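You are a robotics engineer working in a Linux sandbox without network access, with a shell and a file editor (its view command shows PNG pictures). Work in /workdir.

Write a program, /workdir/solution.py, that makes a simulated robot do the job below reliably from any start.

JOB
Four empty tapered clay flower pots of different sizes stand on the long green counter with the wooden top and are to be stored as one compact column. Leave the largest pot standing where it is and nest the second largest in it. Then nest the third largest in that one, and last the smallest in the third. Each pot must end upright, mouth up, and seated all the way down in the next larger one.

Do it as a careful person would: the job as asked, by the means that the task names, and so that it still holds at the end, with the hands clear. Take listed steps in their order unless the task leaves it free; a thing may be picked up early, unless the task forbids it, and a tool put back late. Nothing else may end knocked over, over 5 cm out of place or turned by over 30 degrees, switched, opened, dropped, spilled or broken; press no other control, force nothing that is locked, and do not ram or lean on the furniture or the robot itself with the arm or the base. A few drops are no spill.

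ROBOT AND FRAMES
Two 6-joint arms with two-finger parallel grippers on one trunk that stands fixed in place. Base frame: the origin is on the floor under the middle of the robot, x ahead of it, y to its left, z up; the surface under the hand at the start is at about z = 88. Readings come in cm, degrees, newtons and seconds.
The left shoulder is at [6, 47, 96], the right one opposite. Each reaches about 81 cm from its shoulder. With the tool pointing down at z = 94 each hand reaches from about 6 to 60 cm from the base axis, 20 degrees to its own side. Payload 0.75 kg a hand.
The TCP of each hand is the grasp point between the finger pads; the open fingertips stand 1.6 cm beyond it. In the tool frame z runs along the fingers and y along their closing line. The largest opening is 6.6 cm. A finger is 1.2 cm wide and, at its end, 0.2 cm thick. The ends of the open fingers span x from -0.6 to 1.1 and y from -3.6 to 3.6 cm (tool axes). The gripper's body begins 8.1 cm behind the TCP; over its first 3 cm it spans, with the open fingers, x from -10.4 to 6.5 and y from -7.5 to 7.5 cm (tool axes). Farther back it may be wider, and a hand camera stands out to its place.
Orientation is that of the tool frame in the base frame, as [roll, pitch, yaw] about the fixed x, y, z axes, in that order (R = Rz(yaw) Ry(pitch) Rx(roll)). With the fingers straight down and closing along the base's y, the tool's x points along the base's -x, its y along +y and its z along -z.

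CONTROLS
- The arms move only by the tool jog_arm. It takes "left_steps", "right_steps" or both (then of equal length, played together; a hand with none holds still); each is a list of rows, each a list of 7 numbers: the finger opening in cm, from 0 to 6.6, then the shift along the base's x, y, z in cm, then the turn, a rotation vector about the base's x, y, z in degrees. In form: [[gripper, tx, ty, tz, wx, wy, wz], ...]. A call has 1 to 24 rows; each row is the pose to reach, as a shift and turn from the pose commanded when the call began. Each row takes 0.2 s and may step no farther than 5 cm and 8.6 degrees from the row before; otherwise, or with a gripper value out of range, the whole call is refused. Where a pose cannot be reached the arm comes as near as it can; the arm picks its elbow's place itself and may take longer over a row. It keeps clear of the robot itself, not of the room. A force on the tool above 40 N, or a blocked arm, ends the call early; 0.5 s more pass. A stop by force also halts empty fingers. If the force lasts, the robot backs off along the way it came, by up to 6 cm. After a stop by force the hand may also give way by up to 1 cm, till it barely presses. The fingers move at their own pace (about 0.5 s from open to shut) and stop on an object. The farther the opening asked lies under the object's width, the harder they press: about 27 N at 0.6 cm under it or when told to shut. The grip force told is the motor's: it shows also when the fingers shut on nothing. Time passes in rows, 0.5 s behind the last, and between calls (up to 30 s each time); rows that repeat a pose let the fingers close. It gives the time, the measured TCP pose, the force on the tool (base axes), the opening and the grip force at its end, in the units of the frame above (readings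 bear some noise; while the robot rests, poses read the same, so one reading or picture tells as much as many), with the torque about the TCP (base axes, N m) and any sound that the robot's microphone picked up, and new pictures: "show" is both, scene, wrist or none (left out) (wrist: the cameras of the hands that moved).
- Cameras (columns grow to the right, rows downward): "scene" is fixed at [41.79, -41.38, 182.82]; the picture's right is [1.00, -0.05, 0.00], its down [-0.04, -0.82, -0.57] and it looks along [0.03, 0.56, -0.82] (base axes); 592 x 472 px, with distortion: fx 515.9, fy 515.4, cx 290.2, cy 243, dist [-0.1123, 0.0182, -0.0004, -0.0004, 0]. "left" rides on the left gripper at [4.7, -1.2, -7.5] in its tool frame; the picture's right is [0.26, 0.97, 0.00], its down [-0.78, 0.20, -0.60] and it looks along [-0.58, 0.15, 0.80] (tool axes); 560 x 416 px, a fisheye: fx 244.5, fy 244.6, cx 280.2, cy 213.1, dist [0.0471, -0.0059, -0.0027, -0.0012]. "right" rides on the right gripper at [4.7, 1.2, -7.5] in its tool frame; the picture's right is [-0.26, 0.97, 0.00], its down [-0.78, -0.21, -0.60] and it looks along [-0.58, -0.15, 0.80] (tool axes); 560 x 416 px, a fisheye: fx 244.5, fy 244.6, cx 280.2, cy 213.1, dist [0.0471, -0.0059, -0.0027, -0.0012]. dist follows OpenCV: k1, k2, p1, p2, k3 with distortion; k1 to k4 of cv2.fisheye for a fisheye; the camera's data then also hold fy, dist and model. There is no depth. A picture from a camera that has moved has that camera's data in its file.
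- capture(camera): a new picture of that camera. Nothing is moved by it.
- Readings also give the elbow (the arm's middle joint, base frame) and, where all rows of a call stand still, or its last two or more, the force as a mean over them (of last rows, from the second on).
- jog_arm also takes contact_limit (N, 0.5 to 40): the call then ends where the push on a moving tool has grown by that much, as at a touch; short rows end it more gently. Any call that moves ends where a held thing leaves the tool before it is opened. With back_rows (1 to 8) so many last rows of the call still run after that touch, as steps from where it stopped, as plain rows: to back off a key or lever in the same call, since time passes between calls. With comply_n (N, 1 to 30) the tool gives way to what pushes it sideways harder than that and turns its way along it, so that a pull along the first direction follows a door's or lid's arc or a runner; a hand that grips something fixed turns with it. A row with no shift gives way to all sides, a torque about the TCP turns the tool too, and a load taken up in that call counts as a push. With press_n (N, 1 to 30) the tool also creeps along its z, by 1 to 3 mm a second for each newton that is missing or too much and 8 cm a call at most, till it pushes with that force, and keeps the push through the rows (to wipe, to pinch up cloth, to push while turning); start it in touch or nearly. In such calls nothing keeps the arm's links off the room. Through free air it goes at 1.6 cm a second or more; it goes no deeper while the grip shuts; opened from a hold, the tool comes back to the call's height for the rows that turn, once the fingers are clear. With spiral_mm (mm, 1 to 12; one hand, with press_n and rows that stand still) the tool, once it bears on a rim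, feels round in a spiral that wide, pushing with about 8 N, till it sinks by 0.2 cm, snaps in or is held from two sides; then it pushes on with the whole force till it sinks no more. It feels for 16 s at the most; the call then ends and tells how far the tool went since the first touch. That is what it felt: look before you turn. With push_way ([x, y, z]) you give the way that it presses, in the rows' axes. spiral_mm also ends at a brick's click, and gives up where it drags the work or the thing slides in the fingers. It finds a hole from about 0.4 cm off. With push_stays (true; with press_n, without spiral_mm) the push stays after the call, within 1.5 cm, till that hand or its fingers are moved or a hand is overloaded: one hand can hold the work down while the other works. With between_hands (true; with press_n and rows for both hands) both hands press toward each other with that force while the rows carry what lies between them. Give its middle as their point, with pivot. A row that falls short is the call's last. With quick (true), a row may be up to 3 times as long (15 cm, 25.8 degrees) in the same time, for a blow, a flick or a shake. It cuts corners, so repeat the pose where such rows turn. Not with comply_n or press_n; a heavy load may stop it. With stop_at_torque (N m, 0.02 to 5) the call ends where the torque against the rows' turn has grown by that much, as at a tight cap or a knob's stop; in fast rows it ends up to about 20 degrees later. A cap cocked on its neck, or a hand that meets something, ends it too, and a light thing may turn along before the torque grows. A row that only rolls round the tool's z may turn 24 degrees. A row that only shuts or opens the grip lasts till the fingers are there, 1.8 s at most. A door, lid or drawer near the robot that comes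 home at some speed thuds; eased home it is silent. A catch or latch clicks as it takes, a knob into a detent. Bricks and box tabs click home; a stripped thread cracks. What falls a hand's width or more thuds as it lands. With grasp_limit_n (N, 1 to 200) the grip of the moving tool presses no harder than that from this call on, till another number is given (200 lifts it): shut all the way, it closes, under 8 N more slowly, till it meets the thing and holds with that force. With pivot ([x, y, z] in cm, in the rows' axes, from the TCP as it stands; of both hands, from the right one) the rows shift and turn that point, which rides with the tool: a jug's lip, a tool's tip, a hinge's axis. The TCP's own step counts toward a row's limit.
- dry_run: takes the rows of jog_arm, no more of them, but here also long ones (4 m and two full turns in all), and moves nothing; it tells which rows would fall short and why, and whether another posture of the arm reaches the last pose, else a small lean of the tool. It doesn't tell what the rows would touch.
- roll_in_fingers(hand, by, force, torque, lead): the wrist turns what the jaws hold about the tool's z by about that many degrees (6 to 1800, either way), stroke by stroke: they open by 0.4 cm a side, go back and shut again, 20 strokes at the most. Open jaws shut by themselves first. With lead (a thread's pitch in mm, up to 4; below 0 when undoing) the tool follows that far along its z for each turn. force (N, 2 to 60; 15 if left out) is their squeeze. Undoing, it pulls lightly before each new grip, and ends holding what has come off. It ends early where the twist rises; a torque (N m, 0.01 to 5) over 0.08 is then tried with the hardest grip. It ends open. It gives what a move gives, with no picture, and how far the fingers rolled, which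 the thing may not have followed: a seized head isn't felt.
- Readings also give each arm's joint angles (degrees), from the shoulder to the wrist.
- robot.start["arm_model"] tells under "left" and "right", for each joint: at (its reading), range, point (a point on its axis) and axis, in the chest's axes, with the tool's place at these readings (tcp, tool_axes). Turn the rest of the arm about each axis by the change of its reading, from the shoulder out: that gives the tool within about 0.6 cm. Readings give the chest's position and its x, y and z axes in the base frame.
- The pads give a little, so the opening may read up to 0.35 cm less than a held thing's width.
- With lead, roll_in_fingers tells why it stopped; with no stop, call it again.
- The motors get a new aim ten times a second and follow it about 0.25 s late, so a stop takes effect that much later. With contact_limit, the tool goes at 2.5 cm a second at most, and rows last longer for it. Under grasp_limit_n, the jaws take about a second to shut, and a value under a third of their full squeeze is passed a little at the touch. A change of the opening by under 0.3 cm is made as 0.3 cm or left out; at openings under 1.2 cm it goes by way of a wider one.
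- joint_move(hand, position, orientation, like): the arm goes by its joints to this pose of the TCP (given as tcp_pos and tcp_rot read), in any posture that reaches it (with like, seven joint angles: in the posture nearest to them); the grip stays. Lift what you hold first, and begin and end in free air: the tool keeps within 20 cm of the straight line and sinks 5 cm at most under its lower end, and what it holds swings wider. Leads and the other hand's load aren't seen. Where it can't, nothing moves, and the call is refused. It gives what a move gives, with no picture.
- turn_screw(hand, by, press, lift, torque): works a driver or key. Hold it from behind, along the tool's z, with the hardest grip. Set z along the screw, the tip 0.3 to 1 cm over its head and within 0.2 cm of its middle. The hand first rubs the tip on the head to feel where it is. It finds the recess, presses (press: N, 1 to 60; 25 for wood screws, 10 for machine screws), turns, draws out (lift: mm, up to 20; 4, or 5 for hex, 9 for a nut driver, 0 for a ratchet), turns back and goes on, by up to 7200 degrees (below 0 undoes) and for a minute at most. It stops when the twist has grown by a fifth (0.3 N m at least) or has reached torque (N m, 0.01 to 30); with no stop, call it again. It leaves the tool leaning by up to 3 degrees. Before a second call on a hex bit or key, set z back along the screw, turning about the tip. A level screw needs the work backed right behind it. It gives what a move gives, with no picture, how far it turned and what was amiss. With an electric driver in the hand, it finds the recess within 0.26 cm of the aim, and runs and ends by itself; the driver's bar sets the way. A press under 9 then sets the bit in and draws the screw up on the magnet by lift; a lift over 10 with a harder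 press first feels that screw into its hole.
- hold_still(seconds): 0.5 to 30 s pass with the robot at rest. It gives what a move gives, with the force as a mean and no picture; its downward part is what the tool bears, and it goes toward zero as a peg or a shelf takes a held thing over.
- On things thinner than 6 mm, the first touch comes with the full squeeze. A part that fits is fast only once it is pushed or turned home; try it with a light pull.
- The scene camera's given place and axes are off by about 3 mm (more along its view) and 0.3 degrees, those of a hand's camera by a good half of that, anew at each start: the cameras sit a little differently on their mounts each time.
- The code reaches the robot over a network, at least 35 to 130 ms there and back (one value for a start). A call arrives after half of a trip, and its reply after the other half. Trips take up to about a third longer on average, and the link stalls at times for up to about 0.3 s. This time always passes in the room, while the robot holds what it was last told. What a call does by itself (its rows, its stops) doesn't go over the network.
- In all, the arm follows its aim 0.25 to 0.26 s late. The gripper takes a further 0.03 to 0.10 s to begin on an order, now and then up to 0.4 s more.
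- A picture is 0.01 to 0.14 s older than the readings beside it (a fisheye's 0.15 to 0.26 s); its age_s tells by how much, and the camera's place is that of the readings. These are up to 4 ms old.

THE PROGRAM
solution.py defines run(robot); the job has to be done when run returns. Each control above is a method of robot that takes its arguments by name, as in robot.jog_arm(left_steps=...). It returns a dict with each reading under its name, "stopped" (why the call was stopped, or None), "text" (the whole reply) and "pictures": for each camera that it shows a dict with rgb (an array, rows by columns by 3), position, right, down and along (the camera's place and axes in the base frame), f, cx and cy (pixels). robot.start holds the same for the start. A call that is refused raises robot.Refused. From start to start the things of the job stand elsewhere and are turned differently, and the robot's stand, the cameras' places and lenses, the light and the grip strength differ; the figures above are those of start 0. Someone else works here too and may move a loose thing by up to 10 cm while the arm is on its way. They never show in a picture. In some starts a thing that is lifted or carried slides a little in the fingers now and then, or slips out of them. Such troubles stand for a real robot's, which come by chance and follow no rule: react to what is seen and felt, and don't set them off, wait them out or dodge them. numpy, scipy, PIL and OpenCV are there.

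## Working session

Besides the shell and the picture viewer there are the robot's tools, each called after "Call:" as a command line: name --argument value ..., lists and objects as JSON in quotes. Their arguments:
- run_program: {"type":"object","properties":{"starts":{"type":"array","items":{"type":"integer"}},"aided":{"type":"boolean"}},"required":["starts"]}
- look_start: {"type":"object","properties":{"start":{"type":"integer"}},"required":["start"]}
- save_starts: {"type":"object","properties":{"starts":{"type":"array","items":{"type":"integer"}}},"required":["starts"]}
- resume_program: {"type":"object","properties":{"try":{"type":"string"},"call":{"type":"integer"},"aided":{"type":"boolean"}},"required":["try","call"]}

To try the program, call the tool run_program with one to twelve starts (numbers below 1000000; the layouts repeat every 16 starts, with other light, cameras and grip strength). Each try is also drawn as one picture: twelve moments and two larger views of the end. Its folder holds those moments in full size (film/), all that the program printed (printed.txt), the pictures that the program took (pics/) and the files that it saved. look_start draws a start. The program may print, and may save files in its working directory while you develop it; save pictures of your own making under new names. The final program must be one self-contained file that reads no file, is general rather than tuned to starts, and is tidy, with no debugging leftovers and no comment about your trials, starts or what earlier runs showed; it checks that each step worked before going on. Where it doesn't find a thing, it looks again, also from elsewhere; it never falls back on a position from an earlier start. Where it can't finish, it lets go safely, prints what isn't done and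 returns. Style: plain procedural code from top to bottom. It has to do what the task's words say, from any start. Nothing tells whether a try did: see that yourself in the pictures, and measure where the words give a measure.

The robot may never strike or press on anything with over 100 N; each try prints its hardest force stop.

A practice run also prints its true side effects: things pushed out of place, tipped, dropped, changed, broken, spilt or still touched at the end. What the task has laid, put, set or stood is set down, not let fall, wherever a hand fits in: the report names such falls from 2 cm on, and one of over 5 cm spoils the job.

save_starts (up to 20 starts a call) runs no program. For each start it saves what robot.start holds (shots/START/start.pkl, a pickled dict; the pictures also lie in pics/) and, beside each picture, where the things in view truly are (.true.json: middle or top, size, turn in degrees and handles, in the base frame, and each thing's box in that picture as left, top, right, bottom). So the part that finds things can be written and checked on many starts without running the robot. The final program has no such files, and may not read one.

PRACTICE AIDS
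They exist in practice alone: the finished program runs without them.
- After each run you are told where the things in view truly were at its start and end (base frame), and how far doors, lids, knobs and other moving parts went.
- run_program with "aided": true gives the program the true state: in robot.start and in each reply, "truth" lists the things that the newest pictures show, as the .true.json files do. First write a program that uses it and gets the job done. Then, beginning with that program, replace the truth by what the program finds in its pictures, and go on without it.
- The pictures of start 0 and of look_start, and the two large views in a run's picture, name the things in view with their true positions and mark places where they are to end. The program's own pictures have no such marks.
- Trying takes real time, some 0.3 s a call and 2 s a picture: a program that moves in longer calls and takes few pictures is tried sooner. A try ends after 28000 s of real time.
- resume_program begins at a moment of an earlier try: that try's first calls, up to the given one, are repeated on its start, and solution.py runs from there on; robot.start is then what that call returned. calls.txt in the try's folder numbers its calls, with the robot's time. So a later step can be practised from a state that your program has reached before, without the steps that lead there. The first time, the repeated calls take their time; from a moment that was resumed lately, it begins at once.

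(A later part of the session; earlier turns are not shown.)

```bash
cd /workdir && sed -n 720,1323p solution.py | head -c 29000
```

```text
    tip = (SPREAD_DEPTH[size] + 0.2) * np.tan(np.radians(tilt)) * heading + (rim - SPREAD_DEPTH[size]) * UP
    return in_tool(make_pot(LARGEST, np.zeros(3)), (tip - rotation @ FINGERTIP, rotation))


def holding(held, pot, heading):
    """The pose that puts a held pot where the given one is, with the pads along a heading (one or many)."""
    own = unit(np.cross([0, 1, 0], held["axis"]))
    heading = unit(heading - pot["axis"] * (heading @ pot["axis"])[..., None])
    frame = np.stack([heading, np.cross(pot["axis"], heading), pot["axis"] + 0 * heading], -1)
    rotation = frame @ np.stack([own, np.cross(held["axis"], own), held["axis"]])
    return pot["mouth"] - rotation @ held["mouth"], rotation


def withdrawn(pose, back=0, lift=0, out=0, shift=0, tilt=0):
    """One pose or many, drawn back against its tilt, lifted, drawn out along the fingers, shifted and tilted more."""
    heading = unit(level(pose[1][..., 2]))
    position = pose[0] + shift + lift * UP - back * heading - out * pose[1][..., 2]
    return position, turn(tilt * np.cross(heading, UP)) @ pose[1]


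def approach(pot, opening):
    """The stations on the way to a grip: into the column, onto a collar, onto a lying pot's foot, or into its mouth."""
    if opening == LOOSE:
        return {"back": 7, "lift": 7, "tilt": 4}, {"back": 1, "lift": 4.2, "tilt": 7}, {}
    if is_upright(pot):
        return {"back": 7, "lift": 5}, {"lift": 3.2}, {}
    if opening == WIDE:
        return {"out": 8, "lift": 2}, {"out": 4.5}, {}
    return {"out": 6.5, "lift": 2, "shift": 2.4 * pot["axis"]}, {"out": 1.5, "shift": 2.4 * pot["axis"]}, {}


def awkwardness(hand, poses, stations, cylinders):
    """For each of many poses a cost of taking the hand there through the stations."""
    stops = [withdrawn(poses, **station) for station in stations]
    positions, rotations = (np.array([stop[k] for stop in stops]) for k in (0, 1))
    return (strain(hand, positions, rotations).max(0) + crowding(clearance(positions, rotations, cylinders).min(0))
            + grazing(positions, rotations).max(0))


def best_heading(hand, held, pot, stations, cylinders, flat=None, before=None):
    """The cost and the heading at which a hand best holds a pot at its place and at the stations on the way there.

    With the direction of a flat, and for a pot that lies on one, only headings along its flats count.
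    With the hand's pose before, turning from there counts too.
    """
    if not is_upright(pot):
        flat = unit(np.cross(pot["axis"], UP))
    first, step = (np.eye(3)[0], 6) if flat is None else (flat, FLAT_TO_FLAT)
    headings = turn(np.outer(range(0, 360, step), pot["axis"])) @ first
    poses = holding(held, pot, headings)
    costs = awkwardness(hand, poses, stations, cylinders)
    if before is not None:
        spins = turn_between(before[1], poses[1])
        midway = (before[0] + poses[0]) / 2, turn(spins / 2) @ before[1]
        costs += (np.linalg.norm(spins, axis=1) / 45) ** 2 + np.clip(strain(hand, *midway) - 100, 0, 30)
    return costs.min(), headings[np.argmin(costs)]


def in_column(state, size):
    """A pot in the middle of the column, as deep as the fingers can take it."""
    rim = state["rims"][SIZES[SIZES.index(size) - 1]] + PINCH_DEPTH[size]
    return make_pot(size, state["pots"][LARGEST]["mouth"] + rim * UP)


def entry(state, size):
    """The stations of a pot that goes into the column: foot first over the rim, through the mouth, near its seat."""
    top = 2.4 + HEIGHT * size + (state["pots"][LARGEST]["mouth"] - in_column(state, size)["mouth"])[2]
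    return {"back": 1.1, "lift": top, "tilt": 11}, {"back": 0.5, "lift": top - 4.2, "tilt": 5}, {"lift": 1.3}


def lookouts(state, hand, seat):
    """Poses beside the column for a look at it and at the held pot: a low one if there is room, and a high one."""
    held = state["held"]
    size = held["size"]
    aside = np.sign(held["mouth"][1]) * unit(level(seat[1][:, 1]))
    high = withdrawn(seat, back=9, lift=entry(state, size)[0]["lift"], shift=(3 + size / 2) * aside, tilt=5)
    lift = COUNTER + CARRY_HEIGHT + HEIGHT * size - in_column(state, size)["mouth"][2]
    offsets = grid(np.arange(4, 17, 2.0), np.arange(2, 11, 2.0) + size / 2)
    low = [withdrawn(seat, back=back, lift=lift, shift=far * aside) for back, far in offsets]
    positions, rotations = (np.array([pose[k] for pose in low]) for k in (0, 1))
    costs = crowding(clearance(positions, rotations, obstacles(state), held)) + grazing(positions, rotations, held)
    costs += brink(state, positions, rotations, held) + np.maximum(strain(hand, positions, rotations) - 5, 0)
    costs += 0.5 * np.linalg.norm(offsets - [9, 3 + size / 2], axis=1)
    return [low[np.argmin(costs)], high] if costs.min() < 12 else [high]


def finger_room(state, pose):
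    """How far a hand must rise from a pose for its loosened fingers to clear the rims of the column."""
    heights = np.arange(FINGERTIP[2], -5, -0.15)
    fingers = np.vstack([finger_points(side, LOOSE, heights) for side in (-1, 1)]).reshape(-1, 3)
    points = pose[0] + fingers @ pose[1].T - state["pots"][LARGEST]["mouth"]
    radii = np.linalg.norm(level(points), axis=1)
    return max(np.max(rim - points[np.abs(radii - (size - WALL) / 2) < WALL / 2, 2], initial=0)
               for size, rim in state["rims"].items())


def grips(pot, goal):
    """The grips that may take a pot to a goal, each as its tilt, the pot in the tool's frame and the opening."""
    if not is_upright(goal):
        return [(tilt, by_foot(pot["size"], tilt), WIDE) for tilt in range(90, 151, 5)]
    tilts = range(21, 72, 3) if is_upright(pot) else [*range(-66, -11, 6), *range(12, 67, 6)]
    return [(tilt, by_collar(pot["size"], tilt, side), READY) for tilt in tilts for side in (-1, 1)]


def distrust(state, hand, held):
    """A cost for a grip like those that have failed."""
    return 6 * sum(hand == move["hand"] and np.linalg.norm(held["mouth"] - move["held"]["mouth"]) < 1
                   for move in state["failed"])


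def best_move(state, pot, goal, nesting=False):
    """The hand, grip and headings that best take a pot to a goal, with their cost."""
    size, moves = pot["size"], [{"cost": np.inf}]
    around_pot, around_goal = obstacles(state, [size]), obstacles(state, [size, LARGEST] if nesting else [size])
    stations, flat = (entry(state, size), state["flat"]) if nesting else (({"lift": 4.5}, {}), None)
    for hand in HANDS:
        if max(gap(pot["mouth"], SHOULDER[hand]), gap(goal["mouth"], SHOULDER[hand])) > 79:
            continue
        for tilt, held, opening in grips(pot, goal):
            pick_cost, pick_heading = best_heading(hand, held, pot, approach(pot, opening), around_pot)
            picking = holding(held, pot, pick_heading)
            put_cost, put_heading = best_heading(hand, held, goal, stations, around_goal, flat, picking)
            tilt_cost = 0.35 * tilt + 1.5 * max(tilt - 48, 0) if nesting else 0.15 * abs(tilt)
            cost = pick_cost + put_cost + tilt_cost + distrust(state, hand, held)
            moves.append({"cost": cost, "hand": hand, "held": held, "opening": opening, "pick_heading": pick_heading,
                          "put_heading": put_heading, "goal": goal, "nesting": nesting})
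    return min(moves, key=lambda move: move["cost"])


def plan_pinch(state, choice, tilt_cost):
    """The hand and heading that best take one of some grips on the column."""
    pot, cylinders, moves = state["pots"][LARGEST], obstacles(state, [LARGEST]), []
    for hand in HANDS:
        for tilt, held, opening in choice:
            cost, heading = best_heading(hand, held, pot, approach(pot, opening), cylinders)
            cost += tilt_cost * tilt + distrust(state, hand, held)
            moves.append({"cost": cost, "hand": hand, "held": held, "opening": opening, "pick_heading": heading})
    return min(moves, key=lambda move: move["cost"])


def placer(state):
    """The hand that is nearer to the column."""
    return min(HANDS, key=lambda hand: gap(state["pots"][LARGEST]["mouth"], SHOULDER[hand]))


def free_places(state, pot, farthest):
    """Three places for a pot with room round them and within easy reach, each with a cost for the lack of room."""
    nearest = max(state["front"] + 7, 32)
    places = grid(np.arange(nearest, max(farthest, nearest + 5), 2.0), np.arange(-24, 17, 2.0), [COUNTER])
    cylinders = obstacles(state, [pot["size"]])
    room = (np.linalg.norm(places[:, None, :2] - cylinders[:, :2], axis=-1) - cylinders[:, 2]).min(1) - pot["size"] / 2
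    room = np.minimum(room, places[:, 0] - state["front"] - 4)
    easy = {hand: 62 if hand == placer(state) else 68 for hand in HANDS}
    far = [np.maximum(np.linalg.norm(level(places - SHOULDER[hand]), axis=1) - easy[hand], 0) for hand in HANDS]
    merit = np.minimum(room, 8) - sum(far) - 0.1 * np.linalg.norm(level(places - pot["mouth"]), axis=1)
    return [(places[index], crowding(room[index] - 1)) for index in peaks(merit, places, 6.0, 3)]


def plan_move(state, size):
    """The next move of a pot: into the column, to a free place from which that goes better, or, lying, nearer by."""
    pot, goal = state["pots"][size], in_column(state, size)
    move = best_move(state, pot, goal, True) if is_upright(pot) else {"cost": np.inf}
    if move["cost"] < 26:
        return move
    options = [(move["cost"], move)]
    for place, cramped in free_places(state, pot, 57) + ([] if is_upright(pot) else free_places(state, pot, 41)):
        stop = resting(size, place)
        move = best_move(state, pot, stop)
        options.append((move["cost"] + best_move(state, stop, goal, True)["cost"] + 3 + cramped, move))
    if not is_upright(pot) and min(move["cost"] for _, move in options) > 45:
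        for place, cramped in free_places(state, pot, 45):
            for aside in (-70, 0, 70):
                stop = resting(size, place, turn(aside * UP) @ pot["axis"])
                move = best_move(state, pot, stop)
                righting = best_move(state, stop, resting(size, place))
                options.append((move["cost"] + righting["cost"] + 15 + cramped, move))
    move = min(options, key=lambda option: option[0])[1]
    return move if move["cost"] < 90 else None


def travel(state, hand, goal, held=None):
    """Take a hand to a pose by a way clear of things, and low if it carries a pot; tells whether it is there."""
    start, cylinders = hand_pose(state, hand), obstacles(state)
    spin, lowest = turn_between(start[1], goal[1]), min(start[0][2], goal[0][2])
    dice, best = np.random.default_rng(0), start[0] + np.outer([1 / 3, 2 / 3], goal[0] - start[0])
    shares = np.arange(1, 9)[:, None] / 8
    for spread in (9, 5, 2):
        vias = best + spread * dice.normal(size=(150, 2, 3)) * dice.random((150, 1, 1))
        vias[0] = best
        if spread == 9:
            vias[1:7] = [[start[0] + lift * UP, level(goal[0]) + (start[0][2] + lift) * UP] for lift in range(2, 14, 2)]
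            vias[7:50, :, 2] = lowest
        vias[..., 2] = np.maximum(vias[..., 2], lowest)
        corners = np.concatenate([np.tile(start[0], (150, 1, 1)), vias, np.tile(goal[0], (150, 1, 1))], 1)
        positions = (corners[:, :-1, None] + shares * np.diff(corners, axis=1)[:, :, None]).reshape(150, -1, 3)
        steps = np.repeat(np.linalg.norm(np.diff(corners, axis=1), axis=-1) + 0.01, 8, 1) / 8
        progress = np.cumsum(steps, 1) / steps.sum(1, keepdims=True)
        rotations = turn(progress.reshape(-1, 1) * spin).reshape(150, -1, 3, 3) @ start[1]
        distance = clearance(positions, rotations, cylinders, held)
        costs = 1 + crowding(distance) + grazing(positions, rotations, held) + 0.3 * strain(hand, positions, rotations)
        if held is not None:
            costs += 3 * np.tanh((positions[..., 2] - lowest) / 6) + brink(state, positions, rotations, held)
        index = np.argmin((costs * steps).sum(1))
        best = vias[index]
    if distance[index].min() < min(clearance(*start, cylinders, held) - 0.3, 0):
        return False
    path = [(positions[index, k], rotations[index, k]) for k in (7, 15, 23)]
    return reach(state, hand, path, 0.8, 3.0 if held is None else 2.0)


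# ---------------------------------------------------------------- looking

def park(state, hand):
    """Take a hand out of the way, if it is not there yet."""
    if gap(read_pose(state, hand)[0], PARKING[hand]) > 5:
        travel(state, hand, (PARKING[hand], tilted(np.eye(3)[0], 15)))


def look_from(state, hand, position, heading, tilt):
    """A picture of the hand's camera from a pose, with the other hand parked and the fingers wide apart."""
    park(state, HANDS[hand == "left"])
    set_fingers(state, hand, WIDE)
    travel(state, hand, (np.array(position, float), tilted(unit(np.array(heading, float)), tilt)))
    return hand_view(state, hand)


def survey_fixtures(state):
    """Find the wall mill and its glass, near which a pot may stand."""
    position, best = [46, -25, 116], 0.33
    for _ in range(3):
        view = look_from(state, "right", position, [1, 0, 0], 65)
        mill, score = find_mill(view)
        if score > best:
            glass, glass_score = find_glass(view, mill)
            beneath = [*glass[:2], 4, 0, 97] if glass_score > 0.3 else [*mill[:2], 7, 0, 97]
            best, state["fixtures"] = score, np.vstack([MILL + [*mill[:2], 0, 0, 0], beneath])
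        if best > 0.5:
            return
        position = [np.clip(mill[0] - 29, 40, 50), np.clip(mill[1] - 3, -45, -12), 116]


def note_pots(state, view):
    """Note the pots on the counter that a picture shows; those that have stayed at their places keep their measures."""
    known = state["pots"]
    found = find_pots(view, [size for size in SIZES if size == LARGEST or size not in state["rims"]], known)
    for size, pot in known.items():
        if size in found and np.linalg.norm(pot["mouth"] - found[size]["mouth"]) < 3:
            found[size] = pot
    state["pots"] = found


def note_moves(state, held):
    """Note the new place of any pot, but for the held one, that the scene camera clearly shows elsewhere."""
    known = {size: dict(pot, score=np.inf if size == held else 1.0) for size, pot in state["pots"].items()}
    for size, pot in find_pots(scene_view(state), [size for size in known if size != held], known).items():
        if gap(middle_of(pot), middle_of(known[size])) > 2.5:
            state["pots"][size] = pot


def search(state, sizes):
    """Look for pots with the scene camera, then with the arms out of its way, then with the hands' cameras."""
    stations = [("scene",), ("parked",),
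                ("right", [30, -25, 118], [1, 0.4, 0], 10), ("left", [30, 15, 118], [1, -0.5, 0], 10),
                ("right", [42, -28, 114], [1, 0, 0], 20), ("right", [24, -10, 118], [1, 1, 0], 0),
                ("left", [48, 8, 116], [1, -0.8, 0], 35), ("right", [48, -12, 116], [1, 0.8, 0], 35)]
    for station in stations:
        if all(size in state["pots"] for size in sizes):
            break
        if station[0] == "parked":
            for hand in HANDS:
                park(state, hand)
        note_pots(state, look_from(state, *station) if station[0] in HANDS else scene_view(state))
    return all(size in state["pots"] for size in sizes)


def sight(state, hand, view, size, doubt, in_front=()):
    """Measure a pot on the counter in a hand's picture; tells whether it is there.

    An upright pot also shows by how much the hand leans from its readings.
    """
    pot = state["pots"][size]
    lean = 3 + doubt if is_upright(pot) else 6 + 3 * doubt
    fit = refit(view, pot, (doubt, min(0.4 * doubt if in_front else doubt, 1.5)), lean, open_to(view, in_front))
    if fit["match"] < 0.55 or fit["support"] < 18 or angle(fit["axis"], pot["axis"]) > lean + 1.5 * doubt:
        return False
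    if not is_upright(pot):
        state["pots"][size] = make_pot(size, fit["mouth"], fit["axis"])
        return True
    trust = np.clip(fit["support"] / 100, 0, 0.8)
    position, rotation = read_pose(state, hand)
    correction = align(fit["axis"], trust * UP + (1 - trust) * fit["axis"])
    state["lean"][hand] = rotation.T @ correction @ rotation @ state["lean"][hand]
    mouth = position + correction @ (fit["mouth"] - position)
    if in_front and doubt < 2:
        mouth[2] = (mouth[2] + 2 * pot["mouth"][2]) / 3
    state["pots"][size] = make_pot(size, mouth)
    return True


def follow(state, hand, view):
    """Measure how the pot sits in the fingers now; tells whether they still hold it."""
    if state["reading"][hand + "_opening"] < EMPTY:
        let_go(state, hand)
        return False
    pose = hand_pose(state, hand)
    expected = carried(state["held"], pose)
    mask = open_against(view, expected, state["pots"][LARGEST])
    over_column = gap(expected["mouth"], state["pots"][LARGEST]["mouth"]) < 4
    if over_column and fit_pot(view, expected, expected, (0.01, 0.01, 0.1), mask, (4,))["match"] > 0.45:
        return True
    for doubt, lean in ((0.4, 3),) if over_column else ((0.5, 6), (1.5, 16), (3.0, 35)):
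        fit = refit(view, expected, (doubt, doubt), lean, mask)
        if fit["match"] > (0.75 if over_column else 0.6):
            state["held"] = in_tool(fit, pose)
            break
    return True


def look_into_column(state, hand, size):
    """How far a pot's rim lies above the next larger one in the column; None if it is not seen there."""
    park(state, HANDS[hand == "left"])
    set_fingers(state, hand, READY)
    for back in (0, 3, -2):
        mouth = state["pots"][LARGEST]["mouth"]
        headings = turn(np.outer(span(30, 15), UP)) @ unit(level(mouth - SHOULDER[hand]))
        rotations = np.array([tilted(heading, tilt) for tilt in range(15, 61, 5) for heading in headings])
        positions = mouth - rotations @ [3, 0, 9 + back]
        costs = awkwardness(hand, (positions, rotations), [{}], obstacles(state, [LARGEST]))
        best = np.argmin(costs + 10 * rotations[:, 2, 2])
        travel(state, hand, (positions[best], rotations[best]))
        view = hand_view(state, hand)
        mask = open_to(view)
        outline = refit(view, state["pots"][LARGEST], (2.0, 1.0), 4, mask)
        column = fit_pot(view, outline, outline, (0.5, 0.5, 0.7), mask, (3, 2, 2, 2), True)
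        rise, score = find_rim(view, mask, column, state["rims"], size)
        sight(state, hand, view, LARGEST, 2.0)
        if outline["match"] > 0.55 and score > 0.43:
            return rise
    return None


# ---------------------------------------------------------------- the steps

def close_in(state, hand, size, pose_at, stations):
    """Bring the open fingers to a pot, with a look before each move; tells whether they are there.

    A pot that is not where it was thought to be is noted at its true place, or else forgotten.
    """
    planned = state["pots"][size]
    if not travel(state, hand, withdrawn(pose_at(), **stations[0])):
        return False
    for station, doubt in zip(stations[1:], (3.5, 1.4)):
        view = hand_view(state, hand)
        if not sight(state, hand, view, size, doubt):
            del state["pots"][size]
            note_pots(state, view)
            return False
        seen = state["pots"][size]
        if gap(seen["mouth"], planned["mouth"]) > 3.5 or angle(seen["axis"], planned["axis"]) > 15:
            return False
        if not reach(state, hand, [withdrawn(pose_at(), **station)], step=1.2):
            return False
    return True


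def adjust(state, hand, size, pose_at, doubt):
    """Look and correct until the hand is at its pose on a pot; tells whether it is."""
    for tries_left in range(3, -1, -1):
        if not sight(state, hand, hand_view(state, hand), size, doubt):
            return False
        (position, rotation), goal, doubt = hand_pose(state, hand), pose_at(), 0.7
        miss = goal[0] - position
        deep = abs(miss @ state["pots"][size]["axis"])
        if not tries_left or deep < 0.15 and np.linalg.norm(miss) < 0.35 and angle(rotation[:, 1], goal[1][:, 1]) < 4:
            break
        if not reach(state, hand, [goal], 0.15, 1.0):
            return False
    return np.linalg.norm(miss) < 0.7


def back_off(state, hand, stations):
    """Withdraw a hand through some stations, counted from where it is."""
    reach(state, hand, [withdrawn(hand_pose(state, hand), **station) for station in stations], 1.0, 1.0)


def pinch(state, move, on_flat, force):
    """Shut the fingers on a pot, if asked on a flat of its collar; tells whether they hold it.

    A pinch near a flat turns the pot square to the pads. On a corner it does not, so the hand then moves round the pot.
    """
    hand, held, heading = move["hand"], move["held"], move["pick_heading"]
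    size, state["origin"] = held["size"], None
    stations = approach(state["pots"][size], move["opening"])
    park(state, HANDS[hand == "left"])
    set_fingers(state, hand, move["opening"])

    def pose_at(aside=0):
        return holding(held, state["pots"][size], turn(np.multiply.outer(aside, UP)) @ heading)

    if close_in(state, hand, size, pose_at, stations):
        asides = span(24, 2)
        costs = awkwardness(hand, pose_at(asides), [{}], obstacles(state, [size]))
        aside, doubt, misfit = 0, 0.7, 0
        for leeway in 0.015 * np.arange(8 if on_flat else 2):
            if not adjust(state, hand, size, lambda: pose_at(aside), doubt):
                break
            state["origin"] = state["origin"] or state["pots"][size]
            width = set_fingers(state, hand, SHUT, force)
            if EMPTY < width < (FLAT + leeway if on_flat else 1.4 if move["opening"] == READY else WIDE):
                return True
            set_fingers(state, hand, move["opening"])
            if width > EMPTY:
                apart = np.abs((asides - aside + FLAT_TO_FLAT / 2) % FLAT_TO_FLAT - FLAT_TO_FLAT / 2)
                misfit = 0.4 * misfit + (apart - min((width - 0.4 - leeway) / 0.018, 19)) ** 2
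                aside, doubt = asides[np.argmin(misfit + costs)], 1.4
        del state["pots"][size]
    state["failed"].append(move)
    back_off(state, hand, [stations[1], dict(stations[1], lift=4.5)])
    return False


def let_go(state, hand):
    """Loosen the fingers and draw them up from the pot."""
    set_fingers(state, hand, float(np.clip(state["reading"][hand + "_opening"] + 0.9, LOOSE, WIDE)))
    state["held"] = None
    back_off(state, hand, [{"lift": 2}, {"back": 0.5, "lift": 4.5, "tilt": 4}])


def feel_flat(state):
    """Feel which way the flats of the largest pot run, and leave it at its place."""
    for _ in range(3):
        if not search(state, [LARGEST]):
            return
        move = plan_pinch(state, grips(state["pots"][LARGEST], state["pots"][LARGEST]), 0.35)
        if pinch(state, move, True, LIGHTLY):
            hand = move["hand"]
            set_fingers(state, hand, SHUT)
            seen = sight(state, hand, hand_view(state, hand), LARGEST, 1.4)
            back = level(state["origin"]["mouth"] - state["pots"][LARGEST]["mouth"])
            if seen and np.linalg.norm(back) > 0.8:
                drive(state, hand, [shifted(hand_pose(state, hand), back)], 0.4, free=False)
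                sight(state, hand, hand_view(state, hand), LARGEST, 1.4)
            state["flat"] = unit(np.cross(hand_pose(state, hand)[1][:, 1], UP))
            let_go(state, hand)
            return


def pick(state, move):
    """Take a pot and lift it; tells whether the hand holds it."""
    hand, size = move["hand"], move["held"]["size"]
    if not pinch(state, move, move["nesting"], FIRMLY):
        return False
    note_moves(state, size)
    state["held"] = in_tool(state["pots"].pop(size), hand_pose(state, hand))
    reach(state, hand, [shifted(hand_pose(state, hand), CARRY_HEIGHT * UP)], 0.8, 0.8)
    return follow(state, hand, hand_view(state, hand))


def carry(state, hand, goal):
    """Take the held pot to a pose, going on once more after a stop; tells whether it got there."""
    for _ in range(2):
        arrived = travel(state, hand, goal, state["held"])
        if arrived or state["reading"][hand + "_opening"] < EMPTY:
            break
    return arrived


def set_down(state, hand, goal, heading):
    """Put the held pot on the counter at the goal, or where the hand is if it does not get there."""
    arrived = carry(state, hand, shifted(holding(state["held"], goal, heading), CARRY_HEIGHT * UP))
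    if not follow(state, hand, hand_view(state, hand)):
        return
    if not arrived:
        pot = carried(state["held"], hand_pose(state, hand))
        goal = resting(pot["size"], middle_of(pot), pot["axis"])
        heading = np.cross(hand_pose(state, hand)[1][:, 1], pot["axis"])
    pose = holding(state["held"], goal, heading)
    reach(state, hand, [shifted(pose, 0.8 * UP)], 0.4, 1.0)
    drive(state, hand, [shifted(pose, -0.5 * UP)], 0.4, free=False)
    pot = carried(state["held"], hand_pose(state, hand))
    state["pots"][pot["size"]] = resting(pot["size"], middle_of(pot), goal["axis"])
    let_go(state, hand)


def lower_into_column(state, move):
    """Lower the held pot into the column as far as the fingers go and let it go; tells whether it got there."""
    hand, size, heading = move["hand"], state["held"]["size"], move["put_heading"]
    stations = entry(state, size)

    def seat():
        return holding(state["held"], in_column(state, size), heading)

    def check(doubt):
        view = hand_view(state, hand)
        if not follow(state, hand, view):
            return False
        return sight(state, hand, view, LARGEST, doubt, [carried(state["held"], hand_pose(state, hand))])

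    for lookout in lookouts(state, hand, seat()):
        carry(state, hand, lookout)
        seen = check(3.5)
        if state["held"] is None:
            return False
        arrived = carry(state, hand, withdrawn(seat(), **stations[0]))
        seen = check(1.4 if seen else 1.8) or seen
        if state["held"] is None:
            return True
        if arrived and seen:
            break
    else:
        return False
    for before, station, doubt in zip(stations, stations[1:], (1.4, 0.8)):
        reach(state, hand, [withdrawn(seat(), **before), withdrawn(seat(), **station)], 0.3, 1.0)
        check(doubt)
        if state["held"] is None:
            return True
    drive(state, hand, [shifted(seat(), finger_room(state, seat()) * UP)], 0.4, free=False)
    let_go(state, hand)
    return True


def twist(state, size, rim):
    """Spread the fingers in a pot that has caught in the column, ease it up and turn it a little; gives the hand."""
    move = plan_pinch(state, [(tilt, by_inside(size, rim, tilt), LOOSE) for tilt in range(12, 61, 3)], 2)
    hand, stations = move["hand"], approach(state["pots"][LARGEST], LOOSE)
    park(state, HANDS[hand == "left"])
    set_fingers(state, hand, LOOSE)

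    def pose_at(aside=-TWIST / 2):
        return holding(move["held"], state["pots"][LARGEST], turn(aside * UP) @ move["pick_heading"])

    if close_in(state, hand, LARGEST, pose_at, stations):
        set_fingers(state, hand, WIDE, GENTLY)
        drive(state, hand, [shifted(pose_at(aside), 0.9 * UP) for aside in np.linspace(-TWIST / 2, TWIST / 2, 7)], 0.4)
        set_fingers(state, hand, LOOSE)
    back_off(state, hand, stations[1:2])
    return hand


def settle(state, size, hand=None):
    """Twist a pot in the column until it shows all the way down; tells whether it does. None if it is not there."""
    outer = state["rims"][SIZES[SIZES.index(size) - 1]]
    for tries_left in range(5, -1, -1):
        rise = look_into_column(state, hand or placer(state), size) if search(state, [LARGEST]) else None
        if rise is None:
            return None
        if rise < 0.55 * SEATED[size] + 0.45 * CAUGHT[size]:
            state["rims"][size] = outer + SEATED[size]
            return True
        if tries_left:
            hand = twist(state, size, outer + rise)
    return False


def nest(state, size):
    """Bring one pot into the column, trying anew after whatever goes wrong; tells whether it is seated."""
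    for _ in range(12):
        if not search(state, [LARGEST, size]):
            return settle(state, size)
        move = plan_move(state, size)
        if move is None:
            return False
        if not pick(state, move):
            continue
        if not move["nesting"]:
            set_down(state, move["hand"], move["goal"], move["put_heading"])
            continue
        seated = settle(state, size, move["hand"]) if lower_into_column(state, move) else None
        if seated is not None:
            return seated
        if state["held"]:
            set_down(state, move["hand"], resting(size, state["origin"]["mouth"]), move["pick_heading"])
            del state["pots"][LARGEST]
    return False


def run(robot):
    state = {
        "robot": robot,
        "reading": robot.start,
        "pots": {},                                   
```

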